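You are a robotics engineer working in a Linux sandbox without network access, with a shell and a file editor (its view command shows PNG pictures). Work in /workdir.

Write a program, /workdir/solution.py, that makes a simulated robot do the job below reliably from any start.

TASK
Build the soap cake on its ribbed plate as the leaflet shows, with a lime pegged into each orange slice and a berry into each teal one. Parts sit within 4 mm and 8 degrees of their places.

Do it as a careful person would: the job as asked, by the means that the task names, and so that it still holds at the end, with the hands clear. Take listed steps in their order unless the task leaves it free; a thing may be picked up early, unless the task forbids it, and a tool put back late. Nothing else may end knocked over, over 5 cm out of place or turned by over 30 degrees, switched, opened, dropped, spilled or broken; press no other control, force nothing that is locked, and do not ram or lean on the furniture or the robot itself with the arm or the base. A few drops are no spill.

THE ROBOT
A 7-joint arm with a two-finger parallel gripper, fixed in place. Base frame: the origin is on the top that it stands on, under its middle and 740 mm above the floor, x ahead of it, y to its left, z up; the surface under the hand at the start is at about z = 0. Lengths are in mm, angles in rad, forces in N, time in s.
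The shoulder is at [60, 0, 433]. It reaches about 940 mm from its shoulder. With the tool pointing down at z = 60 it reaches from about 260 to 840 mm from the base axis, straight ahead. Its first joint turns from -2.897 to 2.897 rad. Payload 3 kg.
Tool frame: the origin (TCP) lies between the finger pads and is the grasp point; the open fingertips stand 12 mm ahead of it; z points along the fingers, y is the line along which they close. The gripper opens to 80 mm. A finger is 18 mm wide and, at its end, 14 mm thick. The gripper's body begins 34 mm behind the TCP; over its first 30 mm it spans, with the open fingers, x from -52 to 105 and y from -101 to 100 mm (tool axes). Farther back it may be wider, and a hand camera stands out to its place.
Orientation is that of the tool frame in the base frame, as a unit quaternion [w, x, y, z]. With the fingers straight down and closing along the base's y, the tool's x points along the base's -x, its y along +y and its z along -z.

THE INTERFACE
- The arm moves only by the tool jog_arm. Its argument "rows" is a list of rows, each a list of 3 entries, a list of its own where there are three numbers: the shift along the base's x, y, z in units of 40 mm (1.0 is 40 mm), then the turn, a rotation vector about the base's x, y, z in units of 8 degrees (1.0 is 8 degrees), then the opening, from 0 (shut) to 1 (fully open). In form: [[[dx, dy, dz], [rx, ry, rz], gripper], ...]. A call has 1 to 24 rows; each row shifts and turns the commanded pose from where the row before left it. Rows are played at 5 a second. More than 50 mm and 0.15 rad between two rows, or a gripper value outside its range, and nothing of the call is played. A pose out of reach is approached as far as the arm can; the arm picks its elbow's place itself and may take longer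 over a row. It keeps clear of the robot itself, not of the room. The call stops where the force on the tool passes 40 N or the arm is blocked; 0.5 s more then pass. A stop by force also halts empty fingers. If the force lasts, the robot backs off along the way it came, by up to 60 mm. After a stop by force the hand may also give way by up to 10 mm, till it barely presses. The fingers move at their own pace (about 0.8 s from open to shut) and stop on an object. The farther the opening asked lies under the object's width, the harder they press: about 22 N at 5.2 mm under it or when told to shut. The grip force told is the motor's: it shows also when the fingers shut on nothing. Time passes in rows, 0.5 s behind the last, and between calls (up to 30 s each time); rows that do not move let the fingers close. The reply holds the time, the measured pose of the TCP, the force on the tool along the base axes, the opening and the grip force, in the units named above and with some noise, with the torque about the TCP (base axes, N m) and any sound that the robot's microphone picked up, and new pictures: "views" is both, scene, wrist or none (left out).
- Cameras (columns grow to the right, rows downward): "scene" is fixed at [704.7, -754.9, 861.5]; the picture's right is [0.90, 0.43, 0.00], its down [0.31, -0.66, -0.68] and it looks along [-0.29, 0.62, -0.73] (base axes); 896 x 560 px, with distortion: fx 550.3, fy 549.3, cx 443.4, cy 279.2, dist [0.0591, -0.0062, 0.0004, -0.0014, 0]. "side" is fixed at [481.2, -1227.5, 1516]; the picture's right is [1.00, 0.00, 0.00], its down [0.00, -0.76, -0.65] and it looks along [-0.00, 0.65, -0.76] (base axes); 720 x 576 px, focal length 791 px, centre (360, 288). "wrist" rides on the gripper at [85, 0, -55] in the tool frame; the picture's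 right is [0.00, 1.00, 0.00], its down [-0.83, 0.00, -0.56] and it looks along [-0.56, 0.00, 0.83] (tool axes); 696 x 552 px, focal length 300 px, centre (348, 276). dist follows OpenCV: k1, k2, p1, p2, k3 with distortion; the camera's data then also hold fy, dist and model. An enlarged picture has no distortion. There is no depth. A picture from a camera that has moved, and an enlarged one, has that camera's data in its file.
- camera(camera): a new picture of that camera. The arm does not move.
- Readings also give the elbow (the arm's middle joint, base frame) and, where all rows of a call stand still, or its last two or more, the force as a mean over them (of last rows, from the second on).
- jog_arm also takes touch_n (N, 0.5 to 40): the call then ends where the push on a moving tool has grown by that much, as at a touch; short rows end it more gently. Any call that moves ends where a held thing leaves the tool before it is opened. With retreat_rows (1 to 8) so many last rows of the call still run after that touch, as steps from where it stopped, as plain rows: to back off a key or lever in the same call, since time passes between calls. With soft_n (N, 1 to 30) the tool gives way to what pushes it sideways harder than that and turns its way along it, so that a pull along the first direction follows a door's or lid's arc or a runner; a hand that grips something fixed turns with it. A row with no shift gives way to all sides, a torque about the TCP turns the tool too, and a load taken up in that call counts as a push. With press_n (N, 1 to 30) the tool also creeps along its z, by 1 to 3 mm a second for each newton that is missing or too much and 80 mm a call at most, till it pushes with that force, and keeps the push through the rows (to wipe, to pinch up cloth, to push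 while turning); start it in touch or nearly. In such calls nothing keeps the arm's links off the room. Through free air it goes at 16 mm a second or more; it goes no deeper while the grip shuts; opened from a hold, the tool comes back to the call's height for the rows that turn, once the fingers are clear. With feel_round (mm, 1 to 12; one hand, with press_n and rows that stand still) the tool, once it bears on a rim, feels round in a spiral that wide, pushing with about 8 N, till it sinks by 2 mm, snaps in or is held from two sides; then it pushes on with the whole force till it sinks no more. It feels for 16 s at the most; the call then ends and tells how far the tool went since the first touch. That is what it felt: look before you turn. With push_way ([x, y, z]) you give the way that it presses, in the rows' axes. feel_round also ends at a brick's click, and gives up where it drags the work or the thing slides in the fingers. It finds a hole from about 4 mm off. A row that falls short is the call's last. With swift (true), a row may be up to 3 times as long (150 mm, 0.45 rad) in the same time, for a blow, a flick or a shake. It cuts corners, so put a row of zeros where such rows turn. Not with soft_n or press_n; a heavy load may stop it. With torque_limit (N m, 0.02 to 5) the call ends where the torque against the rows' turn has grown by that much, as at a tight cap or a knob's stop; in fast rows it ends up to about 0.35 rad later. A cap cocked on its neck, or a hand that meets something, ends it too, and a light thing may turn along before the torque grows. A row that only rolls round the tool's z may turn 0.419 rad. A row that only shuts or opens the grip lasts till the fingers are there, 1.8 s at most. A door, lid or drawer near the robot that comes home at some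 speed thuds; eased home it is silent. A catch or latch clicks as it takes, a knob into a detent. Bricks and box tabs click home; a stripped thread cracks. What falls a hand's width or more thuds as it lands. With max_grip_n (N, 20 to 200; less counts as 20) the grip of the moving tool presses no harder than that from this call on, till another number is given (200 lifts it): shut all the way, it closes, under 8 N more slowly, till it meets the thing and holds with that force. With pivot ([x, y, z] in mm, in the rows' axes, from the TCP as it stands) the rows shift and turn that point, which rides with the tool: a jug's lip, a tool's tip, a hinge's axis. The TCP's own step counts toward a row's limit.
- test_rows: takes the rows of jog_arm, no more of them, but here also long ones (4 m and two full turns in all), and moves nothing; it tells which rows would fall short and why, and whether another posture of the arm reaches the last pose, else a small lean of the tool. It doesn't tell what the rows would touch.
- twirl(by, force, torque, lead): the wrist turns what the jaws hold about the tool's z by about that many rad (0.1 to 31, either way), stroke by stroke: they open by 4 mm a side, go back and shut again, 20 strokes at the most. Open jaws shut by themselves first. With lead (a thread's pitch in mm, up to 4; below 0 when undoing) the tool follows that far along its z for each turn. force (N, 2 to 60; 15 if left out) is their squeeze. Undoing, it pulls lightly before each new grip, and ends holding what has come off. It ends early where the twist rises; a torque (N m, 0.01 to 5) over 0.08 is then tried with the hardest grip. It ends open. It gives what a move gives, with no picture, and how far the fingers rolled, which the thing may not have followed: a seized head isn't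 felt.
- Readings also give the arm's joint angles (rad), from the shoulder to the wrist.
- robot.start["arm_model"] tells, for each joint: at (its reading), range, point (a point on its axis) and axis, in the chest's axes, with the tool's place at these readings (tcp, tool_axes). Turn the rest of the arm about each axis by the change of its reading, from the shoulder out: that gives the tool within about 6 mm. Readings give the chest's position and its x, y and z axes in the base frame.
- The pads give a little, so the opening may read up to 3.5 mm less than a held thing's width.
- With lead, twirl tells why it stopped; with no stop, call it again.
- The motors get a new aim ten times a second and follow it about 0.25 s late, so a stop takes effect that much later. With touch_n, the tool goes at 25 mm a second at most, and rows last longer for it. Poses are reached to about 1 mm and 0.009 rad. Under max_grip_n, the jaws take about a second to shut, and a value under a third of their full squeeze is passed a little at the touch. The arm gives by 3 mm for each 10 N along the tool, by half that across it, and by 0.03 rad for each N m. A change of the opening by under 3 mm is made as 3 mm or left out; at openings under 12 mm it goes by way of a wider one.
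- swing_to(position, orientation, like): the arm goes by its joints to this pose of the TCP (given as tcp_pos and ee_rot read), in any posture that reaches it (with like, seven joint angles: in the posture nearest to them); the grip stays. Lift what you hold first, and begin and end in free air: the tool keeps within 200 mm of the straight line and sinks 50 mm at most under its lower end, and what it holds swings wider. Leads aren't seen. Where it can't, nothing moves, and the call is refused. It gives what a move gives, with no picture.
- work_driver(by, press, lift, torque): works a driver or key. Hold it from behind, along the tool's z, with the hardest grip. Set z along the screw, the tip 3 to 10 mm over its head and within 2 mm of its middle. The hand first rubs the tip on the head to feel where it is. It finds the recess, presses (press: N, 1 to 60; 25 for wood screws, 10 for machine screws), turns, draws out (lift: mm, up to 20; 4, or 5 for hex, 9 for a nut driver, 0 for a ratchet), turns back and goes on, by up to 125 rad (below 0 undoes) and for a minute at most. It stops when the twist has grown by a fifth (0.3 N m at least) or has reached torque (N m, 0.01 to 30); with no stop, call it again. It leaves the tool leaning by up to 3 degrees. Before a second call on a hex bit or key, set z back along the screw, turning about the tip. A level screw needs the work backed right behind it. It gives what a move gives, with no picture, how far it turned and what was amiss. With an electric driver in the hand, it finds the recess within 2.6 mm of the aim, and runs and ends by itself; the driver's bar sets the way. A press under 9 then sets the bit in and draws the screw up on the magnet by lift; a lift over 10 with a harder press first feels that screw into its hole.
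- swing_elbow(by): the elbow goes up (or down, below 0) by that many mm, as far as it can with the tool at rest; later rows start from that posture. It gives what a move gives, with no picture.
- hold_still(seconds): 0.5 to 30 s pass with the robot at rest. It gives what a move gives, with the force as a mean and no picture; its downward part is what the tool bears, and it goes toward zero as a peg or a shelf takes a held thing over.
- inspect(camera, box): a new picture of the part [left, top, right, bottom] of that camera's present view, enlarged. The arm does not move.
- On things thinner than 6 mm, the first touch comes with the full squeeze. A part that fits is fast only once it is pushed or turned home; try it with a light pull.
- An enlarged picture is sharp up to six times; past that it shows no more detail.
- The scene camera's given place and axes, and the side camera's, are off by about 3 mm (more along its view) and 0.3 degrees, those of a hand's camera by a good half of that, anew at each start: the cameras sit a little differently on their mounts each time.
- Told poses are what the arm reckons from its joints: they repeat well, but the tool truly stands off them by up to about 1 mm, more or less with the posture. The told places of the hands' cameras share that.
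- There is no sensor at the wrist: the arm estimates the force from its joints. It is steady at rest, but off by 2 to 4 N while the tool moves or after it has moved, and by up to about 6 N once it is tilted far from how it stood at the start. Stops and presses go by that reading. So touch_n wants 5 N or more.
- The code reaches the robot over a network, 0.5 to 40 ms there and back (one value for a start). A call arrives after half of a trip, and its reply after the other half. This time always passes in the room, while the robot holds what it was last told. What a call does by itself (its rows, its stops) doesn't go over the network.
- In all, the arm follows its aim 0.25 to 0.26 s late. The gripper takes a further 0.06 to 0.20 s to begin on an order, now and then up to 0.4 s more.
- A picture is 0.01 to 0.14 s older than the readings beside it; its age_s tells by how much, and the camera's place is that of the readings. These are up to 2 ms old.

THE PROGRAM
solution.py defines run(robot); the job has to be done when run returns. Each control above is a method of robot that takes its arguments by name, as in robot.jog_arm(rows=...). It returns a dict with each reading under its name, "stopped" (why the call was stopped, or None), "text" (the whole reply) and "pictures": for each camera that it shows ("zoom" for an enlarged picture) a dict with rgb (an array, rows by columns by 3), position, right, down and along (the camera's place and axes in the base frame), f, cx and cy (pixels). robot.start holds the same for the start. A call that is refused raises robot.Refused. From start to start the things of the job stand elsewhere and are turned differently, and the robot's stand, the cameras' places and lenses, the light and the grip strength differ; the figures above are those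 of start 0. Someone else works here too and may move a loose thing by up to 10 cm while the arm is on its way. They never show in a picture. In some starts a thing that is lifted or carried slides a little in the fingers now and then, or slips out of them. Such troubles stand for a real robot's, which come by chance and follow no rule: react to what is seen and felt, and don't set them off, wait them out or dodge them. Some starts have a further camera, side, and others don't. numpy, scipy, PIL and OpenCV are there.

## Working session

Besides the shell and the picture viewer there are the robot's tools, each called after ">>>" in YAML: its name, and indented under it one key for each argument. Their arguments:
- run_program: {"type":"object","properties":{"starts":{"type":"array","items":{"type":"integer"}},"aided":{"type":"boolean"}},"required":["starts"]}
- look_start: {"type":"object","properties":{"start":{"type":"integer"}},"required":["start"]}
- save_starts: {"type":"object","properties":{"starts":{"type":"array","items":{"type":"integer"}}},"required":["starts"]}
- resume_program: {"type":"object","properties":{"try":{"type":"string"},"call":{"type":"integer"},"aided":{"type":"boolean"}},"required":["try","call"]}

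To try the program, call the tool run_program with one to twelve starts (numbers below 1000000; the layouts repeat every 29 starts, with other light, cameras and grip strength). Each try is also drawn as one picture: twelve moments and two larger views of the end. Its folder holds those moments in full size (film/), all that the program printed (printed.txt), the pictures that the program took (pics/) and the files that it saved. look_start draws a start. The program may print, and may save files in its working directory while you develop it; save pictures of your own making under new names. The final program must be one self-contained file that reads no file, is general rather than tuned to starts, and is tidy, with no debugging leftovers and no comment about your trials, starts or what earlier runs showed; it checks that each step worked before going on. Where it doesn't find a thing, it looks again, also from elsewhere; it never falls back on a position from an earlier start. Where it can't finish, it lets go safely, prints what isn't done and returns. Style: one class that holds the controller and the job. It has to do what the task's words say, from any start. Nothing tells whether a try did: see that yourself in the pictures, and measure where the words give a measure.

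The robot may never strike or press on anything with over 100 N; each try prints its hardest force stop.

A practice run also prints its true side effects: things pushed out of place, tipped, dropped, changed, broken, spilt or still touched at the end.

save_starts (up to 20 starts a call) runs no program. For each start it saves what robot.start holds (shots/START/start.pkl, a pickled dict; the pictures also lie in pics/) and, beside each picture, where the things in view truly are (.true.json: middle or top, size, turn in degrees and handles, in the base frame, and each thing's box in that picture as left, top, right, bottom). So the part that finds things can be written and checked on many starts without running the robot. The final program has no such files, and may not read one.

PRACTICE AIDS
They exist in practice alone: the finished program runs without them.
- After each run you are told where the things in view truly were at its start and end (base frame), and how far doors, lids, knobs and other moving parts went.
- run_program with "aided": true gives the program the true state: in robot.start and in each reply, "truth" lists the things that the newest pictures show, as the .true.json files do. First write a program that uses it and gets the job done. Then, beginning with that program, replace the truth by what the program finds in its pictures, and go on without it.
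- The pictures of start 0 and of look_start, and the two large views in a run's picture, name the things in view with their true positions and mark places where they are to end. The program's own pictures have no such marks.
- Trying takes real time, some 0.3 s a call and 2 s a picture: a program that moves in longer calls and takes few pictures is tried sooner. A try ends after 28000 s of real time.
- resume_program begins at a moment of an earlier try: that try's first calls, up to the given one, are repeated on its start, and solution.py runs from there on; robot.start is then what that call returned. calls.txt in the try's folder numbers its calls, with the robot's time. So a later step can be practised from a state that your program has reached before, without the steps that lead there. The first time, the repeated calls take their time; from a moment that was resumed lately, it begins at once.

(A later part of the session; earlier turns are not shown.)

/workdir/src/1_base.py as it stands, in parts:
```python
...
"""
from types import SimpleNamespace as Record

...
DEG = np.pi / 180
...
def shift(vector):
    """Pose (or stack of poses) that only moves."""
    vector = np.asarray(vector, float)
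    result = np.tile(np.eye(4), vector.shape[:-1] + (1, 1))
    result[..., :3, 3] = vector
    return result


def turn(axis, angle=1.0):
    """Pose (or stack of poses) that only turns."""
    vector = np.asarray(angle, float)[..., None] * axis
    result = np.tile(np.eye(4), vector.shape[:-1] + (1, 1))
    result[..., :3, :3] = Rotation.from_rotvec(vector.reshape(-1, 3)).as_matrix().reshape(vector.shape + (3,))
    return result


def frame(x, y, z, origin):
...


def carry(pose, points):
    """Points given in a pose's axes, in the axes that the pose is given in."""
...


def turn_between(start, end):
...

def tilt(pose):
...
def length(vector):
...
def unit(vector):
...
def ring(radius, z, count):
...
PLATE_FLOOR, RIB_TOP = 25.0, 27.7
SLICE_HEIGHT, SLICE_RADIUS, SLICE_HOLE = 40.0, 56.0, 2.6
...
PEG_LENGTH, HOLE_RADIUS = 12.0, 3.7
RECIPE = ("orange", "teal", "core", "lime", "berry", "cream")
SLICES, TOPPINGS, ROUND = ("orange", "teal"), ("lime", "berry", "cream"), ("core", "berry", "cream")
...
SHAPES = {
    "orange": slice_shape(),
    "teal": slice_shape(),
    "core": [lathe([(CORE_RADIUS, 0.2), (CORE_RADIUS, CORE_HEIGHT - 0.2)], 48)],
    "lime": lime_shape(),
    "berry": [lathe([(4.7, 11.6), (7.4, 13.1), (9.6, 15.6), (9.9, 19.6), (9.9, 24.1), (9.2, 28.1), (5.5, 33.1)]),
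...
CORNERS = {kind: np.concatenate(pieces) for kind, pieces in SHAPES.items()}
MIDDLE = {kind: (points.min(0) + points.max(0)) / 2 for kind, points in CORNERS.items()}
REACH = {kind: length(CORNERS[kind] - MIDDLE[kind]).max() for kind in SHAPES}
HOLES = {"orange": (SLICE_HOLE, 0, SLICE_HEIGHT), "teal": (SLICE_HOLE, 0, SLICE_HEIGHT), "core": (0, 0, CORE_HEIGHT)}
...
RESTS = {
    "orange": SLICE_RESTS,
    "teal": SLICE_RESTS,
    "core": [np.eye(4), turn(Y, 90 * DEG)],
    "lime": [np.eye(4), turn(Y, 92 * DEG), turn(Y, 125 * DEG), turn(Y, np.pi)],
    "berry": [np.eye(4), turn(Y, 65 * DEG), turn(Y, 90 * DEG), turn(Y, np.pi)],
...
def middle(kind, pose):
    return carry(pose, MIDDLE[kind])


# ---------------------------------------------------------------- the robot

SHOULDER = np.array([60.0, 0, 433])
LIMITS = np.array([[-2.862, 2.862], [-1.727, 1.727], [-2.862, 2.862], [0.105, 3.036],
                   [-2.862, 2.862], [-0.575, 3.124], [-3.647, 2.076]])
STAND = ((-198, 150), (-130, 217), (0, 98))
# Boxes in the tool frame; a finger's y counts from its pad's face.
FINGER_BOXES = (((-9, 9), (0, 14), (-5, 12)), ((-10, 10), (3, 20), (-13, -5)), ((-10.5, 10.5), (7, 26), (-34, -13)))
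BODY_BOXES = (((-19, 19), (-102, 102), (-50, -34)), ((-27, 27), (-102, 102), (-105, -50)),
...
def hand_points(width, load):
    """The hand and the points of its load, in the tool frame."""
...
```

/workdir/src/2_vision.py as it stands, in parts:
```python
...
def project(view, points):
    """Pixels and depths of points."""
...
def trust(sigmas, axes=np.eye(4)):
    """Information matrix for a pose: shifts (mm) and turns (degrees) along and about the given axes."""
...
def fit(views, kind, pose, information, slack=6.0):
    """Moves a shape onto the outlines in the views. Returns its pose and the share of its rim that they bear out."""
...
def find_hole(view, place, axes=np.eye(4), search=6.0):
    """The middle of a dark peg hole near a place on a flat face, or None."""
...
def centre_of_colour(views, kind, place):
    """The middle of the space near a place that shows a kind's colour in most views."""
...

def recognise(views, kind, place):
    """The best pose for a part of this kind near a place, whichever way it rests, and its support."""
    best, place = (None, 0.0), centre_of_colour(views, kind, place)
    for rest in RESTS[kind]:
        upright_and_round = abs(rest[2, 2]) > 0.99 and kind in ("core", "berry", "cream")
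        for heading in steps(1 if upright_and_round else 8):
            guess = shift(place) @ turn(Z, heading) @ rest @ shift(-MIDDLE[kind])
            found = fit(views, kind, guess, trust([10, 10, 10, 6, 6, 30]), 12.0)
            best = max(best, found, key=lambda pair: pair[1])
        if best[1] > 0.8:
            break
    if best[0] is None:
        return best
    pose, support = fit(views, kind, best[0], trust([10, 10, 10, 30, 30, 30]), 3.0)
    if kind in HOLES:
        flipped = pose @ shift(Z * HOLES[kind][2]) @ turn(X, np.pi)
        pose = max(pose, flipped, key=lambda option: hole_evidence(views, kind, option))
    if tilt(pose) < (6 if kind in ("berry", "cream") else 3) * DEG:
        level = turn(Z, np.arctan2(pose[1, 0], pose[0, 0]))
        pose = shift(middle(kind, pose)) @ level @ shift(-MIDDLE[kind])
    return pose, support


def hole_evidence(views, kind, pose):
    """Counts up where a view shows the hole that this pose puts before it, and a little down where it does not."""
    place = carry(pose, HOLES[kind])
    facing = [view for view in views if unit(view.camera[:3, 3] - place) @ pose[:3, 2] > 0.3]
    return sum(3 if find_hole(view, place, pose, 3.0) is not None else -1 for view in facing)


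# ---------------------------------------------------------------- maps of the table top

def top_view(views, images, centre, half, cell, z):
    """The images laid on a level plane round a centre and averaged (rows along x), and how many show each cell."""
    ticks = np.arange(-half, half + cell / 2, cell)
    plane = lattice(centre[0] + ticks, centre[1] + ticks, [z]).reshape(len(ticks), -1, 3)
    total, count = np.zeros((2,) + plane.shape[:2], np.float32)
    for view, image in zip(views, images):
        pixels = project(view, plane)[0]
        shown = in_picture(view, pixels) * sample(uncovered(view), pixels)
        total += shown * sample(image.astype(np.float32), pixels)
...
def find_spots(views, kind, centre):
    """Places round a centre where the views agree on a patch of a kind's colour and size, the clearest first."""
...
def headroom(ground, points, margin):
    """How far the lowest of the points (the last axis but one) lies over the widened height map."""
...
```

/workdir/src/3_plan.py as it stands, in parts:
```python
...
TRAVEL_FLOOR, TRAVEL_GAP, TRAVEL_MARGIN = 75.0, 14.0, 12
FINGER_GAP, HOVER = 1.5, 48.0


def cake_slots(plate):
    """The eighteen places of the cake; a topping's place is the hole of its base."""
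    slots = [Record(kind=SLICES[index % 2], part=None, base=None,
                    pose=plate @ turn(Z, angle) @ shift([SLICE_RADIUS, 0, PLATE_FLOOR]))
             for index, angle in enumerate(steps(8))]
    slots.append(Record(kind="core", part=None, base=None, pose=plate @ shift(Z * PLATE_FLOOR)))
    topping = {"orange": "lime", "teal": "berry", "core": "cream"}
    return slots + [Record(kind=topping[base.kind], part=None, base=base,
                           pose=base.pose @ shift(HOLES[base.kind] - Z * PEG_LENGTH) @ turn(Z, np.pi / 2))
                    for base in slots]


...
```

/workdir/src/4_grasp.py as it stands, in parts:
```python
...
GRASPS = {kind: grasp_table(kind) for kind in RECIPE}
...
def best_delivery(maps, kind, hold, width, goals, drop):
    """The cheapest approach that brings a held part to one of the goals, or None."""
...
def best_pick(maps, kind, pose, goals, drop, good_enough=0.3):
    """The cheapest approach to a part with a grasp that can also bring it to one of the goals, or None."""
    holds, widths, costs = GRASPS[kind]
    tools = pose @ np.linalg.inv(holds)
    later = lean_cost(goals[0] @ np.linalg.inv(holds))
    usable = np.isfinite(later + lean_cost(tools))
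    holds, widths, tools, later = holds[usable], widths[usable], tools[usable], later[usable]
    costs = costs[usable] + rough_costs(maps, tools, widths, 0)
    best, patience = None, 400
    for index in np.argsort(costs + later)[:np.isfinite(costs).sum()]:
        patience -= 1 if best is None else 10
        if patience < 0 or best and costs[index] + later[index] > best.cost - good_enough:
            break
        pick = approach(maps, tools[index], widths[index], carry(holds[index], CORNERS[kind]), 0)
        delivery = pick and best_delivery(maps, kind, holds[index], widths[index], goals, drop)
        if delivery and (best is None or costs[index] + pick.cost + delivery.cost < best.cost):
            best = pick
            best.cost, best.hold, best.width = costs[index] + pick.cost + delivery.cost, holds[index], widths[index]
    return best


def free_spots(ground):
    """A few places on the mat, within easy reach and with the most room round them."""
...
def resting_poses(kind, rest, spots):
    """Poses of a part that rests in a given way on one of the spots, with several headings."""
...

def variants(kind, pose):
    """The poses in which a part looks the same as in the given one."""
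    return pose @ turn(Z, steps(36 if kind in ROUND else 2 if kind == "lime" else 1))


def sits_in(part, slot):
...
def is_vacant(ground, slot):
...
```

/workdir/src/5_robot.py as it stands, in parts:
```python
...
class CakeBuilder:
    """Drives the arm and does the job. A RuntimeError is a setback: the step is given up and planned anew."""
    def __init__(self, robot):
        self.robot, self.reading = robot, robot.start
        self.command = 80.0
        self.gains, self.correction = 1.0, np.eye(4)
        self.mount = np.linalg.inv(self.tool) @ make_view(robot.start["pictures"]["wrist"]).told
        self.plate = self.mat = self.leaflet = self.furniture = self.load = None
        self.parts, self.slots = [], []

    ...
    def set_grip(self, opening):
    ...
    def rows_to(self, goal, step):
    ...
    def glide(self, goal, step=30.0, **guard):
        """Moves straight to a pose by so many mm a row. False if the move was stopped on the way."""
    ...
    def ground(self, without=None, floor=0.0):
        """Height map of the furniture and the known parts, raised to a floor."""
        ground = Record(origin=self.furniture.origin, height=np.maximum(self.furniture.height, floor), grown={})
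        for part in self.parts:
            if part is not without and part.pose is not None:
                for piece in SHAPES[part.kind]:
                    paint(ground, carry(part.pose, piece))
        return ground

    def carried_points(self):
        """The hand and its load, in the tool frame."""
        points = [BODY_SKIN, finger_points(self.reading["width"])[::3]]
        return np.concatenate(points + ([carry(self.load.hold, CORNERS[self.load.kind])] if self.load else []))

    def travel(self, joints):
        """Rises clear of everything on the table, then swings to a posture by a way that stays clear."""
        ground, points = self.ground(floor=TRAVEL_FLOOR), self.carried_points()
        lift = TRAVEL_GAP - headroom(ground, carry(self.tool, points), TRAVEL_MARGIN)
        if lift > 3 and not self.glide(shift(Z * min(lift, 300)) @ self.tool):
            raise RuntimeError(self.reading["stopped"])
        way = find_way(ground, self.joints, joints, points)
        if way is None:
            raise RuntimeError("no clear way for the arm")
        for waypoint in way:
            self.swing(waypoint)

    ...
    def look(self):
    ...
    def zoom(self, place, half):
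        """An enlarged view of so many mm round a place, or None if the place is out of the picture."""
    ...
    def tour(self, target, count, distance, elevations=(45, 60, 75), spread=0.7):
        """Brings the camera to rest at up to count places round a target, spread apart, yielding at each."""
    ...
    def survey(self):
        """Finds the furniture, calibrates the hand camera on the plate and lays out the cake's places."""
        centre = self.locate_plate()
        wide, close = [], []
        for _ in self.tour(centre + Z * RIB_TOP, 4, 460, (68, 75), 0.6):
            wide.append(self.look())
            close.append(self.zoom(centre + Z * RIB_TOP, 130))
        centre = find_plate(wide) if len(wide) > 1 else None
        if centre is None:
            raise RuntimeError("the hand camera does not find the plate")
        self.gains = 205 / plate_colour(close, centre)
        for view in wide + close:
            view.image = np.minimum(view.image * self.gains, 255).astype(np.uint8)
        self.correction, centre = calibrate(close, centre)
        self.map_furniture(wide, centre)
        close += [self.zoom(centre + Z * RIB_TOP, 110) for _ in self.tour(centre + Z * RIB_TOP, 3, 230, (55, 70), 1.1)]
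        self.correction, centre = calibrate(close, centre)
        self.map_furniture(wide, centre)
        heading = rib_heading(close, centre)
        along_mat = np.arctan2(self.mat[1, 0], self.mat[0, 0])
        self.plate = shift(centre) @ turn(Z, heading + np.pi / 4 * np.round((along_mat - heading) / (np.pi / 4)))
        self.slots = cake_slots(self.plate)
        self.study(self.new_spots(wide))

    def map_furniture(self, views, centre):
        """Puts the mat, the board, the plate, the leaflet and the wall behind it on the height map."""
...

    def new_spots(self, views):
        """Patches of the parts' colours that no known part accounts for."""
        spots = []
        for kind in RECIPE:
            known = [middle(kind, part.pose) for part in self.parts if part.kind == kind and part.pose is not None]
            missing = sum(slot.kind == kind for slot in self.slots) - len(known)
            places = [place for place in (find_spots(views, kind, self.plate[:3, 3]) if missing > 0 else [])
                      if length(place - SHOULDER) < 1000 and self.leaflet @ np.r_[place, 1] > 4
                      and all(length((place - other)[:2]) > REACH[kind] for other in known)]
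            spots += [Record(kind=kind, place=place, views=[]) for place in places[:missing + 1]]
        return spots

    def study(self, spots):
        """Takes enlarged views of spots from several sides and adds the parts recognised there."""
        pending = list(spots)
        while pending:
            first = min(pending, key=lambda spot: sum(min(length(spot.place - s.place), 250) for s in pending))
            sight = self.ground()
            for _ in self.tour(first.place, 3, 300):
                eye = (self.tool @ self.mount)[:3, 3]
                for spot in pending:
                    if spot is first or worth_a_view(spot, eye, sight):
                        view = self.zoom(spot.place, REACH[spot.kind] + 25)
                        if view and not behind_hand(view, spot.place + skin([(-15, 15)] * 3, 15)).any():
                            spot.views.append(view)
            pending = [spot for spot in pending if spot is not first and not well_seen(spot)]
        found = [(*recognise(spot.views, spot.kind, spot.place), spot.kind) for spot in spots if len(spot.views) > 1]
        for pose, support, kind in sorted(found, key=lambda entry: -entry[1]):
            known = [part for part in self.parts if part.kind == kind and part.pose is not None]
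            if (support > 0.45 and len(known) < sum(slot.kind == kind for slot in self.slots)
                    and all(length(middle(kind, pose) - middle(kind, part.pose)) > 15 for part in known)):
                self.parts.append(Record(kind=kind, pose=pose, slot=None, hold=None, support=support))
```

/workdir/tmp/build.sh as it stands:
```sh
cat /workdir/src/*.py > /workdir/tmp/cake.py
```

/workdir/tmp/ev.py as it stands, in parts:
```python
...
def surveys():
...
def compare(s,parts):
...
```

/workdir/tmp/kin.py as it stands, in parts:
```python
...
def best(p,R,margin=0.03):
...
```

```bash
cd /workdir; python3 - <<'EOF'
v=open('src/2_vision.py').read()
old=v[v.index("def recognise(views, kind, place):"):v.index("def hole_evidence")]
new='''def recognise(views, kind, place):
    """The best pose for a part of this kind near a place, whichever way it rests, and its support."""
    place, fits = centre_of_colour(views, kind, place), []
    for rest in RESTS[kind]:
        for heading in steps(1 if abs(rest[2, 2]) > 0.99 and kind in ROUND else 8):
            guess = shift(place) @ turn(Z, heading) @ rest @ shift(-MIDDLE[kind])
            fits.append(fit(views, kind, guess, trust([10, 10, 10, 6, 6, 30]), 12.0))
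        fits.sort(key=lambda pair: -pair[1])
        if fits[0][1] > 0.8:
            break
    # A part may lean on an edge.
    guesses = [turned_in_place(kind, fits[0][0], axis * 14 * DEG) for axis in ring(1, 0, 6)] * (fits[0][1] < 0.8)
    pose, support = max((fit(views, kind, guess, trust([10, 10, 10, 30, 30, 30]), 4.0)
                         for guess in guesses + [pair[0] for pair in fits[:2]]), key=lambda pair: pair[1])
    if kind in HOLES:
        flipped = pose @ shift(Z * HOLES[kind][2]) @ turn(X, np.pi)
        pose = max(pose, flipped, key=lambda option: hole_evidence(views, kind, option))
    if tilt(pose) < 7 * DEG:
        level = turned_in_place(kind, pose, np.cross(pose[:3, 2], Z))
        return fit(views, kind, level, trust([3, 3, 3, 0.01, 0.01, 10]), 2.0)[0], support
    rolls = pose @ turn(Z, steps(360 if kind in ROUND else 2 if kind == "lime" else 1))
    return rolls[rolls[:, 2, 0].argmin()], support


def blanked(view, parts):
    """A view with the given parts painted over."""
    image = view.image.copy()
    for part in parts:
        for piece in SHAPES[part.kind]:
            pixels, depth = project(view, carry(part.pose, piece + 1.5 * unit(piece - piece.mean(0))))
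            if depth.min() > 10:
                cv2.fillConvexPoly(image, cv2.convexHull(np.clip(pixels, -1e4, 1e4).astype(np.int32)), (0, 0, 0))
    return Record(**{**vars(view), "image": image, "masks": {}, "outlines": {}})


def locate_hole(views, place, doubt):
    """A level hole's place from its sight lines and an estimate with these doubts (mm); None if no view shows it."""
    matrix = np.diag(np.array(doubt, float) ** -2)
    pull, sightings = matrix @ place, 0
    for view in views:
        seen = find_hole(view, place)
        if seen is not None:
            ray = unit(seen - view.camera[:3, 3])
            across = (np.eye(3) - np.outer(ray, ray)) / 0.25 ** 2
            matrix, pull, sightings = matrix + across, pull + across @ seen, sightings + 1
    return np.linalg.solve(matrix, pull) if sightings else None


'''
v=v.replace(old,new)
open('src/2_vision.py','w').write(v)
b=open('src/1_base.py').read()
b=b.replace('''    return carry(pose, MIDDLE[kind])
''','''    return carry(pose, MIDDLE[kind])


def turned_in_place(kind, pose, vector):
    return shift(middle(kind, pose)) @ turn(vector) @ shift(-middle(kind, pose)) @ pose


def distance_between(kind, one, other):
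    """The farthest that any point of a part moves from one pose to the other."""
    return length(carry(one, CORNERS[kind]) - carry(other, CORNERS[kind])).max()
''')
open('src/1_base.py','w').write(b)
p=open('src/3_plan.py').read()
p=p.replace("Record(kind=SLICES[index % 2], part=None, base=None,\n                    pose=","Record(kind=SLICES[index % 2], base=None,\n                    pose=").replace('part=None, ','')
open('src/3_plan.py','w').write(p)

r=open('src/5_robot.py').read()
r=r.replace("self.parts, self.slots = [], []","self.parts, self.slots, self.failed = [], [], []\n        self.searches, self.inspected = 0, set()")
r=r.replace("if part is not without and part.pose is not None:","if part is not without:")
old=r[r.index("    def carried_points(self):"):r.index("    def travel(self, joints):")]
r=r.replace(old,'''    def carried_points(self):
        return hand_points(self.reading["width"], carry(self.load.hold, CORNERS[self.load.kind]) if self.load else [])

''')
r=r.replace("        self.study(self.new_spots(wide))\n","        self.study(self.new_spots(wide, 0))\n")
old=r[r.index("    def new_spots(self, views):"):r.index("    def study(self, spots):")]
r=r.replace(old,'''    def known(self, kind):
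        return [part for part in self.parts if part.kind == kind]

    def missing(self, kind):
        return sum(slot.kind == kind for slot in self.slots) - len(self.known(kind))

    def forget(self, part):
        self.parts = [other for other in self.parts if other is not part]

    def new_spots(self, views, spare):
        """Patches of the missing parts' colours that no known part accounts for."""
        spots = []
        for kind in filter(self.missing, RECIPE):
            places = find_spots([blanked(view, self.known(kind)) for view in views], kind, self.plate[:3, 3])
            places = [place for place in places if length(place - SHOULDER) < 1000 and self.leaflet @ [*place, 1] > 4]
            spots += [Record(kind=kind, place=place, views=[]) for place in places[:self.missing(kind) + spare]]
        return spots

''')
old=r[r.index("        found = [(*recognise("):]
r=r.replace(old,'''        for spot in spots:
            if len(spot.views) > 1 and self.missing(spot.kind):
                views = [blanked(view, self.known(spot.kind)) for view in spot.views]
                pose, support = recognise(views, spot.kind, spot.place)
                if support > 0.45:
                    self.parts.append(Record(kind=spot.kind, pose=pose))

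    def search(self, place):
        """Looks round a place, from three sides, for the parts that are missing."""
        elevations = ((62, 76), (48, 62), (70, 85))[self.searches % 3]
        self.searches += 1
        views = [self.look() for _ in self.tour(place * [1, 1, 0] + 25 * Z, 3, 400, elevations, 0.6)]
        if len(views) > 1:
            self.study(self.new_spots(views, 1))

''')
open('src/5_robot.py','w').write(r)
EOF
cat > src/6_job.py <<'EOF'
    # ------------------------------------------------------------ choosing the next move

    def empty_slots(self):
        empty = [slot for slot in self.slots if not any(sits_in(part, slot) for part in self.parts)]
        return sorted(empty, key=lambda slot: RECIPE.index(slot.kind))

    def loose_parts(self):
        return [part for part in self.parts if not any(sits_in(part, slot) for slot in self.slots)]

    def maps(self, without=None):
        return Record(low=self.ground(without), high=self.ground(floor=TRAVEL_FLOOR), near=self.joints,
                      failed=self.failed)

    def cake_goals(self, maps, kind, pose):
        """Sets of poses on the cake for a part that is due, each with the drop that is allowed there."""
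        empty = self.empty_slots()
        slots = [slot for slot in empty if slot.kind == kind == empty[0].kind and is_vacant(maps.low, slot)]
        drop = 5 if kind in TOPPINGS else 0
        if slots:
            yield np.concatenate([variants(kind, slot.pose) for slot in slots]), drop
        # A lime that can only be held by its tips goes in crosswise and is turned with a second grasp.
        if slots and kind == "lime" and min(length((pose - slot.pose)[:3, 3]) for slot in slots) > 10:
            yield np.concatenate([slot.pose @ turn(Z, steps(24)) for slot in slots]), drop

    def plan_onto_cake(self, part, maps):
        picks = (best_pick(maps, part.kind, part.pose, *goals) for goals in self.cake_goals(maps, part.kind, part.pose))
        return next(filter(None, picks), None)

    def plan_regrasp(self, part, maps):
        """A pick that lays a part on the mat so that the next grasp can finish it, or at least more upright."""
        spots = free_spots(maps.low)
        for rest in RESTS[part.kind]:
            goals = resting_poses(part.kind, rest, spots)
            if tilt(rest) < tilt(part.pose) + 15 * DEG and best_pick(maps, part.kind, part.pose, goals, TABLE_DROP):
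                goals = [goal for goal in goals[:16] if self.plan_onto_cake(Record(kind=part.kind, pose=goal), maps)]
                pick = best_pick(maps, part.kind, part.pose, np.array(goals), TABLE_DROP)
                if pick:
                    return pick
        return self.plan_set_aside(part, maps, tilt(part.pose) - 20 * DEG)

    def plan_set_aside(self, part, maps, most_tilt=np.pi):
        picks = (best_pick(maps, part.kind, part.pose, *goals) for goals in table_goals(maps, part.kind, most_tilt))
        return next(filter(None, picks), None)

    def next_pick(self):
        """The part to take next and how: straight onto the cake, else for a regrasp, else out of another's way."""
        empty, loose = self.empty_slots(), self.loose_parts()
        due = [part for part in loose if part.kind == empty[0].kind]
        # Awkward parts go first, while there is a choice of places.
        due.sort(key=lambda part: (part.pose[2, 3] < 45, -round(tilt(part.pose), 1), -length(part.pose[:2, 3])))
        places = np.array([thing.pose[:3, 3] for thing in due + empty if thing.kind == empty[0].kind])
        nearness = [length(places - part.pose[:3, 3]).min() for part in loose]
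        in_the_way = [loose[index] for index in np.argsort(nearness) if 0 < nearness[index] < 110]
        for plan, parts in ((self.plan_onto_cake, due), (self.plan_regrasp, due), (self.plan_set_aside, in_the_way)):
            for part in parts:
                pick = plan(part, self.maps(part))
                if pick:
                    return part, pick
        self.failed = []
        raise RuntimeError(f"no grasp for any {empty[0].kind} part")

    # ------------------------------------------------------------ picking and placing

    def fit_closely(self, kind, pose, information, slack):
        """Fits a part to one enlarged view. Returns its pose, the fit's support and the view."""
        view = self.zoom(middle(kind, pose), REACH[kind] + 18)
        return (*fit([view], kind, pose, information, slack), view) if view else (pose, 0.0, None)

    def check_reach(self, tool):
        if "would fall short" in self.robot.test_rows(rows=self.rows_to(tool, 40)[:24])["text"]:
            self.failed.append(tool)
            raise RuntimeError("the arm cannot go straight down here")

    def descend(self, tool, *stages):
        """Goes down to a pose in stages of (height over it, mm a row). Returns how far over it the hand ends."""
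        for height, step in stages:
            if not self.glide(shift(Z * height) @ tool, step, touch_n=TOUCH_FORCE):
                break
        return self.tool[2, 3] - tool[2, 3]

    def rise(self, height):
        self.glide(shift(Z * height) @ self.tool, 12)

    def pick(self, part, plan):
        """Looks at a part from above, takes it and lifts it."""
        self.set_grip(plan.opening)
        self.travel(plan.hover)
        self.rest()
        pose, support, _ = self.fit_closely(part.kind, part.pose, trust([5, 5, 0.3, 0.3, 0.3, 10]), 6.0)
        if support < 0.4:
            self.forget(part)
            self.search(part.pose[:3, 3])
            raise RuntimeError(f"a {part.kind} part is not where it was")
        moved, part.pose = length(middle(part.kind, pose) - middle(part.kind, part.pose)), pose
        tool = pose @ np.linalg.inv(plan.hold)
        if moved > 3 or length(turn_between(tool, plan.tool)) > 8 * DEG and part.kind not in ROUND:
            raise RuntimeError(f"a {part.kind} part has shifted")
        self.check_reach(tool)
        short = self.descend(tool, (35, 5), (6, 3), (0, 1.5))
        if short < 2.5:
            self.set_grip(0)
        self.forget(part)
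        if short >= 2.5 or abs(self.reading["width"] + 1.5 - plan.width) > 4:
            self.failed.append(tool)
            self.set_grip(plan.opening)
            self.rise(HOVER)
            self.search(pose[:3, 3])
            raise RuntimeError(f"the fingers missed a {part.kind} part")
        hold = np.linalg.inv(self.tool) @ pose
        hold[1, 3] = plan.hold[1, 3]
        self.load = Record(kind=part.kind, hold=hold, width=plan.width, goals=[(plan.goals, plan.drop + 2)], tries=0)
        self.rise(HOVER)
        self.check_load()

    def check_load(self):
        """Measures how the load lies in the fingers, or searches for it if it has slipped out."""
        load = self.load
        self.rest()
        if self.reading["width"] < 0.5 * load.width:
            self.load = None
            self.set_grip(80)
            self.search(self.tool[:3, 3])
            raise RuntimeError(f"a {load.kind} part slipped out of the fingers")
        pose, support, view = self.fit_closely(load.kind, self.tool @ load.hold,
                                               trust([1, 1, 0.6, 1, 2, 1], self.tool), 3.0)
        load.hold = np.linalg.inv(view.tool) @ pose

    def deliver(self):
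        """Carries the load to where it was picked for or, failing that, to a free spot, and lets go of it there."""
        load, maps = self.load, self.maps()
        load.tries += 1
        options = chain(load.goals if load.tries < 4 else [], table_goals(maps, load.kind, np.pi))
        plan = next(filter(None, (best_delivery(maps, load.kind, load.hold, load.width, *goals) for goals in options)),
                    None)
        if plan is None:
            raise RuntimeError(f"no place to put a {load.kind} part")
        planned = load.hold
        try:
            self.travel(plan.hover)
        finally:
            self.check_load()
        if distance_between(load.kind, planned, load.hold) > 4:
            raise RuntimeError(f"a {load.kind} part slid in the fingers")
        slot = next((slot for slot in self.slots
                     if slot.kind == load.kind and length((slot.pose - plan.goal)[:3, 3]) < 1), None)
        goal = plan.goal
        if slot and slot.base:
            hole = carry(goal, Z * PEG_LENGTH)
            seen = locate_hole([view for view in [self.zoom(hole, 25)] if view], hole, (1, 1, 0.6))
            goal = goal if seen is None else shift(seen - hole) @ goal
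        self.lower(goal, plan.raised, maps.low, NUDGES[load.kind in TOPPINGS] if slot else [(0, 0)])
        self.set_grip(plan.opening if load.kind in HOLES else min(plan.opening, load.width + 14))
        self.load = None
        self.rise(HOVER)
        self.rest()
        if slot:
            self.confirm(slot, goal)
        else:
            self.study([Record(kind=load.kind, place=middle(load.kind, goal), views=[])])

    def lower(self, goal, raised, ground, nudges):
        """Sets the load gently into its seat; where it meets an edge, it is lifted and tried a little aside."""
        load = self.load
        tool = goal @ np.linalg.inv(load.hold)
        entry = max(-headroom(ground, carry(goal, CORNERS[load.kind]), 4), raised)
        axes = goal if load.kind in SLICES else frame(np.cross(tool[:3, 1], Z), tool[:3, 1], Z, (0, 0, 0))
        self.check_reach(shift(Z * raised) @ tool)
        for nudge in nudges:
            aim = shift(axes[:3, :2] @ nudge) @ tool
            stages = [(height, step) for height, step in ((entry + 9, 5), (entry + 3, 2))
                      if height < self.tool[2, 3] - tool[2, 3] + 1]
            short = self.descend(aim, *stages, (raised or -0.7, 1.5))
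            if self.reading["width"] < 0.5 * load.width:
                self.check_load()
            if short < (7.5 if load.kind in TOPPINGS else 1.6) or nudge is nudges[-1] and short < 5:
                return
            self.rise(4)
        self.failed.append(tool)
        self.rise(HOVER)
        raise RuntimeError(f"a {load.kind} part does not go into its place")

    # ------------------------------------------------------------ checking the work

    def confirm(self, slot, pose):
        """Looks whether the part that was let go is in its slot; if it is not, searches for it."""
        if slot.kind in HOLES:
            hole = carry(pose, HOLES[slot.kind])
            seen = locate_hole([view for view in [self.zoom(hole, 30)] if view], hole, (3, 3, 0.1))
            pose = None if seen is None else shift(seen - hole) @ pose
        else:
            level = turned_in_place(slot.kind, pose, np.zeros(3))
            pose, support, _ = self.fit_closely(slot.kind, level, trust([1, 1, 1, 2, 2, 10]), 4.0)
            pose = pose if support > 0.4 else None
        if pose is None:
            self.search(slot.pose[:3, 3])
            raise RuntimeError(f"a {slot.kind} part is not in its place")
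        self.parts.append(Record(kind=slot.kind, pose=pose))

    def inspect(self):
        """Looks the cake over from three sides, measuring the open holes and the toppings."""
        centre = carry(self.plate, Z * (PLATE_FLOOR + SLICE_HEIGHT))
        views = [self.zoom(centre, 95) for _ in self.tour(centre, 3, 220, (58, 72), 1.0)]
        for slot in self.slots:
            part = next((part for part in self.parts if sits_in(part, slot)), None)
            if slot.base and part:
                part.pose, support = fit(views, part.kind, part.pose, trust([3, 3, 3, 4, 4, 10]), 4.0)
                if support < 0.35:
                    self.forget(part)
            elif slot.base:
                base = next(part for part in self.parts if sits_in(part, slot.base))
                hole = carry(base.pose, HOLES[base.kind])
                seen = locate_hole(views, hole, (3, 3, 1))
                if seen is not None:
                    base.pose = shift(seen - hole) @ base.pose
                    slot.pose[:3, 3] = seen - Z * PEG_LENGTH

    # ------------------------------------------------------------ the job

    def step(self):
        """Does the one thing that the state of the work calls for. True once the cake is complete."""
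        if self.load:
            return self.deliver()
        if not self.slots:
            return self.survey()
        empty = self.empty_slots()
        due = empty[0].kind if empty else None
        lost = [kind for kind in RECIPE if self.missing(kind)]
        if due in ("lime", None) and due not in self.inspected:
            self.inspected = {due}
            return self.inspect()
        if lost and (self.searches == 0 or due in lost and all(part.kind != due for part in self.loose_parts())):
            places = carry(self.mat, [(0, 0, 0), (280, 0, 0), (-280, 0, 0), (0, 200, 0), (0, -200, 0)])
            self.search(places[self.searches % len(places)])
            if any(self.missing(kind) for kind in lost):
                raise RuntimeError(f"not found yet: {', '.join(filter(self.missing, RECIPE))}")
        elif empty:
            self.inspected.discard(None)
            self.pick(*self.next_pick())
        return not empty

    def build(self):
        setbacks = 0
        for _ in range(MOST_STEPS):
            try:
                if self.step():
                    print("The cake is complete.")
                    return
            except RuntimeError as setback:
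                print(f"Setback: {setback}.")
                setbacks += 1
                if setbacks > MOST_SETBACKS:
                    break
        print("Not done:", [slot.kind for slot in self.empty_slots()])


EOF
python3 - <<'EOF'
g=open('/workdir/src/4_grasp.py').read()
g=g.replace('''    holds, widths, costs = GRASPS[kind]
    tools = pose @ np.linalg.inv(holds)
    later''','''    if not len(goals):
        return None
    holds, widths, costs = GRASPS[kind]
    tools = pose @ np.linalg.inv(holds)
    later''')
g=g.replace('''            best = pick
            best.cost, best.hold, best.width = costs[index] + pick.cost + delivery.cost, holds[index], widths[index]
''','''            best = Record(**{**vars(pick), "cost": costs[index] + pick.cost + delivery.cost},
                          hold=holds[index], width=widths[index], goals=goals, drop=drop)
''')
g=g.replace('''def variants(kind, pose):''','''def table_goals(maps, kind, most_tilt):
    """Sets of poses for laying a part on the mat, the most upright first; a lying one may be let go at a lean."""
    spots = free_spots(maps.low)
    rests = [turn(Y, lean * DEG * np.sign(rest[0, 2])) @ rest for rest in RESTS[kind]
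             for lean in ((0, 12, 24) if abs(rest[0, 2]) > 0.5 else (0,))]
    for rest in sorted(rests, key=tilt):
        for roll in steps(10 if kind in ROUND and tilt(rest) > 0 else 2 if kind == "lime" else 1):
            if tilt(rest) < most_tilt:
                yield resting_poses(kind, rest @ turn(Z, roll), spots), TABLE_DROP


def variants(kind, pose):''')
open('/workdir/src/4_grasp.py','w').write(g)
p=open('/workdir/src/3_plan.py').read()
p=p.replace("FINGER_GAP, HOVER = 1.5, 48.0\n","""FINGER_GAP, HOVER, TABLE_DROP = 1.5, 48.0, 3.0
TOUCH_FORCE = 8
MOST_STEPS, MOST_SETBACKS = 160, 25
# Offsets at which a part is tried in its seat: slices and the core, then toppings.
NUDGES = ([(0, 0), (0.8, 1.0), (0.8, -1.0), (-1.0, 0), (0.5, 0)],
          [(0, 0), (2, 0), (-2, 0), (0, 2), (0, -2), (4, 0), (-4, 0)])
""")
open('/workdir/src/3_plan.py','w').write(p)
b=open('/workdir/src/1_base.py').read()
b=b.replace("from types import","from itertools import chain\nfrom types import")
open('/workdir/src/1_base.py','w').write(b)
EOF
sh tmp/build.sh
cat > tmp/sim.py <<'EOF'
"""offline plan simulation on saved surveys"""
from ev import *
import os
def state(s):
    f=f'/workdir/tmp/state{s}.pkl'
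    if os.path.exists(f): return pickle.load(open(f,'rb'))
    d=load(s); corr,centre=pickle.load(open(f'/workdir/tmp/cal{s}.pkl','rb'))
    b=CakeBuilder.__new__(CakeBuilder); b.correction=corr; b.parts=[]
    b.plate=d.plate.copy(); b.plate[:2,3]=centre[:2]; b.slots=cake_slots(b.plate); b.map_furniture(d.wide,b.plate[:3,3])
    for x in d.spots:
        for v in x.views: v.camera=v.told@corr
        if len(x.views)>1 and b.missing(x.kind):
            T,sup=recognise([blanked(v,b.known(x.kind)) for v in x.views],x.kind,x.place)
            if sup>.45: b.parts.append(Record(kind=x.kind,pose=T,support=sup))
    for k,t,p,e,dt,dy in compare(s,b.parts):
        if abs(e).max()>2 or abs(dt)>3 or abs(dy)>2 or p.support<.6: print('   ',s,k,t['centre'],t['tilt'],e,round(dt,1),round(dy,1),p and round(p.support,2))
    st=dict(plate=b.plate,mat=b.mat,leaflet=b.leaflet,furniture=b.furniture,parts=b.parts); pickle.dump(st,open(f,'wb')); return st
def builder(st):
    b=CakeBuilder.__new__(CakeBuilder); vars(b).update(st); b.slots=cake_slots(b.plate); b.failed=[]; b.load=None
    b.reading={'joint angles':[0,0,0,2.4,0,.7,0]}; return b
def desc(T): return f"lean {180-np.degrees(tilt(T)):.0f} cam {np.degrees(np.arcsin(T[2,0])):.0f} sl {np.degrees(np.arcsin(T[2,1])):.0f}"
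def simulate(s,st,thr=1.2):
    b=builder(st); T0=time.time(); n=0
    while b.empty_slots() and n<30:
        n+=1; t0=time.time()
        if all(p.kind!=b.empty_slots()[0].kind for p in b.loose_parts()):
            sl=b.empty_slots()[0]; print('   missing',sl.kind); b.parts.append(Record(kind=sl.kind,pose=sl.pose)); continue
        try: part,pick=b.next_pick()
        except RuntimeError as e: print('   FAIL',e,[(p.pose[:3,3].round(),int(np.degrees(tilt(p.pose)))) for p in b.loose_parts() if p.kind==b.empty_slots()[0].kind]); break
        b.forget(part); d=best_delivery(b.maps(),part.kind,pick.hold,pick.width,pick.goals,pick.drop)
        new=Record(kind=part.kind,pose=d.goal); cake=any(sits_in(new,sl) for sl in b.slots)
        if pick.cost>thr or not cake or time.time()-t0>3:
            print(f"   {part.kind} {part.pose[:3,3].round()} t{np.degrees(tilt(part.pose)):.0f} cost {pick.cost:.1f} w{pick.width:.0f}/{pick.opening:.0f} [{desc(pick.tool)}] -> {'cake' if cake else d.goal[:3,3].round()} t{np.degrees(tilt(d.goal)):.0f} [{desc(d.tool)}] up {d.raised:.1f} {time.time()-t0:.1f}s")
        if not cake and d.goal[2,3]<45:
            r=min(RESTS[part.kind],key=lambda r:abs(tilt(r)-tilt(d.goal)))
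            if abs(tilt(r)-tilt(d.goal))>.05: new.pose=resting_poses(part.kind,r,middle(part.kind,d.goal)[None]*[1,1,0]+9*Z)[0]
        b.parts.append(new); b.reading['joint angles']=d.hover
    print(s,'moves',n,'left',len(b.empty_slots()),round(time.time()-T0),'s',flush=True)
if __name__=='__main__':
    for s in (map(int,sys.argv[1:]) if sys.argv[1:] else surveys()): simulate(s,state(s))
EOF
cd tmp; python3 sim.py 0 7 2>&1 | tail -40
```

```text
Traceback (most recent call last):
  File "/workdir/tmp/sim.py", line 40, in <module>
    for s in (map(int,sys.argv[1:]) if sys.argv[1:] else surveys()): simulate(s,state(s))
                                                                                ~~~~~^^^
  File "/workdir/tmp/sim.py", line 13, in state
    T,sup=recognise([blanked(v,b.known(x.kind)) for v in x.views],x.kind,x.place)
          ~~~~~~~~~^^^^^^^^^^^^^^^^^^^^^^^^^^^^^^^^^^^^^^^^^^^^^^^^^^^^^^^^^^^^^^
  File "/workdir/tmp/cake.py", line 451, in recognise
    guesses = [turned_in_place(kind, fits[0][0], axis * 14 * DEG) for axis in ring(1, 0, 6)] * (fits[0][1] < 0.8)
              ~~~~~~~~~~~~~~~~~~~~~~~~~~~~~~~~~~~~~~~~~~~~~~~~~~~~~~~~~~~~~~~~~~~~~~~~~~~~~~~^~~~~~~~~~~~~~~~~~~~
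TypeError: can't multiply sequence by non-int of type 'numpy.bool'
```

```bash
cd /workdir; sed -i 's/for axis in ring(1, 0, 6)\] \* (fits\[0\]\[1\] < 0.8)/for axis in ring(1, 0, 6) if fits[0][1] < 0.8]/' src/2_vision.py; sh tmp/build.sh; cd tmp; export OMP_NUM_THREADS=1 OPENBLAS_NUM_THREADS=1; (python3 sim.py 0 1 2 6 7 12 > a.log 2>&1 &  python3 sim.py 17 21 22 24 25 27 28 > b.log 2>&1; wait); cat a.log b.log
```

```text
   teal [197. 227.   7.] t14 cost 2.0 w53/79 [lean 17 cam 11 sl -13] -> cake t0 [lean 8 cam 7 sl 0] up 0.0 0.7s
   lime [700. -83.   9.] t0 cost 2.5 w13/21 [lean 30 cam 30 sl -0] -> cake t0 [lean 30 cam 30 sl 0] up 0.0 0.7s
   berry [ 826. -177.    9.] t0 cost 1.5 w20/46 [lean 22 cam 22 sl -0] -> cake t0 [lean 22 cam 23 sl 0] up 0.0 2.2s
   berry [ 486. -264.    9.] t0 cost 0.6 w20/46 [lean 0 cam 0 sl 0] -> cake t0 [lean 0 cam 0 sl 0] up 0.3 3.4s
   cream [ 821. -277.    9.] t0 cost 1.8 w32/58 [lean 22 cam 22 sl 0] -> cake t0 [lean 23 cam 22 sl -0] up 3.3 1.1s
0 moves 18 left 0 18 s
    1 teal [577.0, 405.0, 24.0] 14 [-1.62  2.73 -0.36] -0.1 0.3 0.74
   orange [834. 328.   5.] t17 cost 7.5 w54/80 [lean 41 cam 39 sl 12] -> cake t0 [lean 52 cam 53 sl 0] up 0.0 0.6s
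   orange [865. 212.   8.] t0 cost 3.7 w54/80 [lean 30 cam 30 sl 0] -> cake t0 [lean 30 cam 30 sl 0] up 0.0 0.6s
   berry [192.  63.  10.] t90 cost 5.7 w33/41 [lean 45 cam 45 sl -0] -> [658. 165.  19.] t89 [lean 45 cam 45 sl 1] up 0.0 1.5s
   FAIL no grasp for any lime part [(array([175.,  11.,   0.]), 0), (array([172., -67.,   9.]), 0)]
1 moves 13 left 7 9 s
    2 lime [465.0, -133.0, 25.0] 0 [-20.57 -18.64  -8.01] 95.3 -69.4 0.93
   FAIL no grasp for any orange part [(array([884., 211.,   8.]), 0)]
2 moves 4 left 15 3 s
   orange [882. 215.   9.] t0 cost 5.0 w53/79 [lean 37 cam 37 sl 0] -> cake t0 [lean 38 cam 37 sl 0] up 0.0 0.5s
   teal [816. 150.   9.] t0 cost 1.2 w54/80 [lean 23 cam 23 sl 0] -> [565. 276.   9.] t0 [lean 22 cam 22 sl -0] up 0.0 5.1s
   teal [558. -63.   9.] t0 cost 0.6 w54/80 [lean 0 cam -0 sl -0] -> [565. 276.   9.] t0 [lean 0 cam 0 sl 0] up 0.0 3.7s
   lime [222.  52.   0.] t0 cost 1.5 w13/39 [lean 37 cam 37 sl 0] -> cake t0 [lean 38 cam 37 sl 0] up 0.0 0.7s
   FAIL no grasp for any lime part [(array([213., -16.,  25.]), 126)]
6 moves 15 left 6 19 s
   teal [ 128. -183.    4.] t11 cost 2.7 w53/79 [lean 19 cam -15 sl -11] -> cake t0 [lean 15 cam -15 sl 0] up 0.0 0.7s
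   teal [ 440. -347.    9.] t0 cost 3.0 w53/61 [lean 15 cam 15 sl -0] -> cake t0 [lean 15 cam 15 sl 0] up 0.0 0.7s
   teal [222.  85.   9.] t0 cost 1.4 w54/68 [lean 0 cam -0 sl 0] -> [ 393. -156.    9.] t0 [lean 0 cam 0 sl 0] up 0.0 4.6s
   berry [ 425. -633.    9.] t0 cost 0.3 w20/46 [lean 0 cam -0 sl 0] -> cake t0 [lean 0 cam 0 sl 0] up 0.1 3.1s
   berry [ 371. -355.   18.] t90 cost 2.9 w33/47 [lean 15 cam 15 sl 0] -> [393.  81.  19.] t90 [lean 15 cam 15 sl -0] up 0.0 2.9s
   berry [393.  81.  19.] t90 cost 3.5 w20/46 [lean 30 cam -30 sl 0] -> cake t0 [lean 60 cam 60 sl -0] up 0.3 0.6s
7 moves 20 left 0 27 s
   teal [801. 357.   6.] t15 cost 4.2 w54/80 [lean 31 cam 30 sl 2] -> [570. 286.   9.] t0 [lean 45 cam 45 sl 0] up 0.0 5.0s
   core [868. 211.   8.] t0 cost 1.9 w54/80 [lean 30 cam 30 sl 0] -> cake t0 [lean 30 cam 30 sl 0] up 0.0 0.5s
   berry [403. -26.   9.] t0 cost 0.4 w20/34 [lean 8 cam 8 sl 0] -> [570. 286.   9.] t0 [lean 8 cam 7 sl 0] up 0.0 1.2s
   berry [507. -68.   9.] t0 cost 0.0 w20/46 [lean 0 cam -0 sl -0] -> [665. 186.   9.] t0 [lean 0 cam 0 sl 0] up 0.0 1.8s
   FAIL no grasp for any lime part [(array([179., -38.,   9.]), 0), (array([424., -42.,  18.]), 93)]
12 moves 15 left 7 18 s
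   orange [489. 447.   9.] t0 cost 1.4 w59/73 [lean 0 cam 0 sl -0] -> cake t0 [lean 0 cam 0 sl 0] up 0.0 0.6s
   teal [437. 361.   9.] t0 cost 2.9 w53/61 [lean 15 cam 15 sl 0] -> cake t0 [lean 15 cam 15 sl 0] up 0.0 0.7s
   teal [ 85. 537.  -0.] t0 cost 2.3 w53/79 [lean 15 cam 15 sl 0] -> cake t0 [lean 15 cam 15 sl 0] up 0.0 1.1s
   lime [ 179. -117.    9.] t0 cost 2.3 w13/21 [lean 30 cam 30 sl -0] -> cake t0 [lean 30 cam 30 sl 0] up 0.0 0.7s
   berry [235.  64.   9.] t0 cost 1.3 w20/34 [lean 0 cam 0 sl 0] -> [203. 405.   9.] t0 [lean 0 cam 0 sl 0] up 0.0 0.8s
   FAIL no grasp for any lime part [(array([337.,  63.,  18.]), 95)]
17 moves 14 left 6 10 s
    21 lime [473.0, -131.0, 16.0] 93 [-1.78 -0.27  0.36] 3.7 0 1.01
   orange [836. 326.   6.] t20 cost 6.1 w54/80 [lean 40 cam 37 sl 14] -> cake t0 [lean 52 cam 53 sl 0] up 0.0 0.5s
   teal [666. 245.   9.] t0 cost 2.0 w53/61 [lean 0 cam 0 sl -0] -> cake t0 [lean 0 cam 0 sl 0] up 0.0 0.9s
   core [875. 195.   8.] t0 cost 2.6 w54/80 [lean 38 cam 38 sl 0] -> cake t0 [lean 37 cam 38 sl -0] up 0.0 0.5s
   berry [404.  -4.  44.] t179 cost 3.2 w20/34 [lean 22 cam -22 sl 0] -> [563. 291.  24.] t102 [lean 56 cam 55 sl 0] up 0.0 2.8s
   berry [501. -68.   9.] t0 cost 0.0 w20/46 [lean 0 cam -0 sl 0] -> [674. 160.   9.] t0 [lean 0 cam 0 sl 0] up 0.0 2.2s
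   FAIL no grasp for any lime part [(array([234.,  49.,   7.]), 85), (array([166., -37.,   1.]), 0), (array([ 505., -144.,    9.]), 0), (array([ 456., -128.,   18.]), 96)]
21 moves 12 left 9 12 s
   orange [880. 241.  10.] t0 cost 6.2 w54/80 [lean 38 cam 38 sl -0] -> cake t0 [lean 37 cam 38 sl -0] up 0.0 0.5s
   teal [727. 436.   8.] t21 cost 2.5 w53/79 [lean 26 cam 25 sl 8] -> [571. 282.   9.] t0 [lean 45 cam 45 sl 0] up 0.0 5.8s
   FAIL no grasp for any lime part [(array([223.,  -7.,  22.]), 123), (array([357.,   9.,  17.]), 93)]
22 moves 13 left 7 16 s
   orange [205. 354.   8.] t0 cost 1.9 w53/79 [lean 0 cam 0 sl 0] -> cake t0 [lean 0 cam 0 sl 0] up 0.0 1.4s
   teal [175. 437.   9.] t0 cost 2.2 w53/79 [lean 15 cam 15 sl -0] -> cake t0 [lean 15 cam 15 sl 0] up 0.0 1.0s
   lime [423. 222.   9.] t0 cost 1.6 w13/21 [lean 0 cam 0 sl 0] -> cake t0 [lean 0 cam 0 sl 0] up 0.0 0.6s
   berry [177. -97.   9.] t0 cost 1.5 w20/46 [lean 38 cam 38 sl 0] -> [203. 545.   9.] t0 [lean 38 cam 38 sl 0] up 0.0 0.8s
   FAIL no grasp for any lime part [(array([166.,  -6.,   9.]), 0)]
24 moves 14 left 6 10 s
    25 orange [224.0, -815.0, 25.0] 11 [ 1.05  0.21 -3.06] -0.1 0.3 0.83
   orange [ 223. -812.    2.] t11 cost 6.1 w59/69 [lean 27 cam -27 sl 3] -> cake t0 [lean 38 cam -38 sl 0] up 0.0 0.6s
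   orange [ 100. -778.    9.] t0 cost 1.6 w54/80 [lean 15 cam 15 sl 0] -> cake t0 [lean 15 cam 15 sl 0] up 0.0 0.6s
   lime [-125. -505.    9.] t0 cost 2.9 w46/54 [lean 0 cam -0 sl 0] -> [ -26. -436.   53.] t0 [lean 0 cam 0 sl 0] up 4.8 1.0s
   lime [-247. -354.    9.] t0 cost 1.9 w46/72 [lean 0 cam -0 sl 0] -> [  57. -436.   53.] t0 [lean 0 cam 0 sl 0] up 4.8 1.3s
   lime [  -5. -187.   -1.] t0 cost 1.6 w13/23 [lean 30 cam 30 sl 0] -> cake t0 [lean 30 cam 30 sl 0] up 0.0 0.6s
   berry [-300. -188.    9.] t0 cost 0.6 w20/46 [lean 0 cam 0 sl 0] -> cake t0 [lean 0 cam 0 sl 0] up 0.2 3.7s
   cream [-334. -231.    9.] t0 cost 0.4 w32/58 [lean 0 cam 0 sl 0] -> cake t0 [lean 0 cam 0 sl 0] up 2.8 3.3s
25 moves 20 left 0 24 s
   orange [826. 172.   9.] t0 cost 2.5 w53/61 [lean 23 cam 23 sl -0] -> cake t0 [lean 22 cam 22 sl 0] up 0.0 0.6s
   teal [713. 414.   9.] t0 cost 0.8 w54/80 [lean 8 cam 8 sl 0] -> [626. 241.   9.] t0 [lean 8 cam 7 sl 0] up 0.0 4.6s
   FAIL no grasp for any teal part [(array([809., 345.,   8.]), 14)]
27 moves 9 left 11 13 s
   core [847. 350.   9.] t0 cost 4.4 w54/80 [lean 38 cam 38 sl 0] -> [ 361. -203.    9.] t0 [lean 38 cam 38 sl 0] up 0.0 0.7s
   FAIL no grasp for any orange part [(array([871., 257.,   9.]), 0)]
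28 moves 5 left 15 3 s
```

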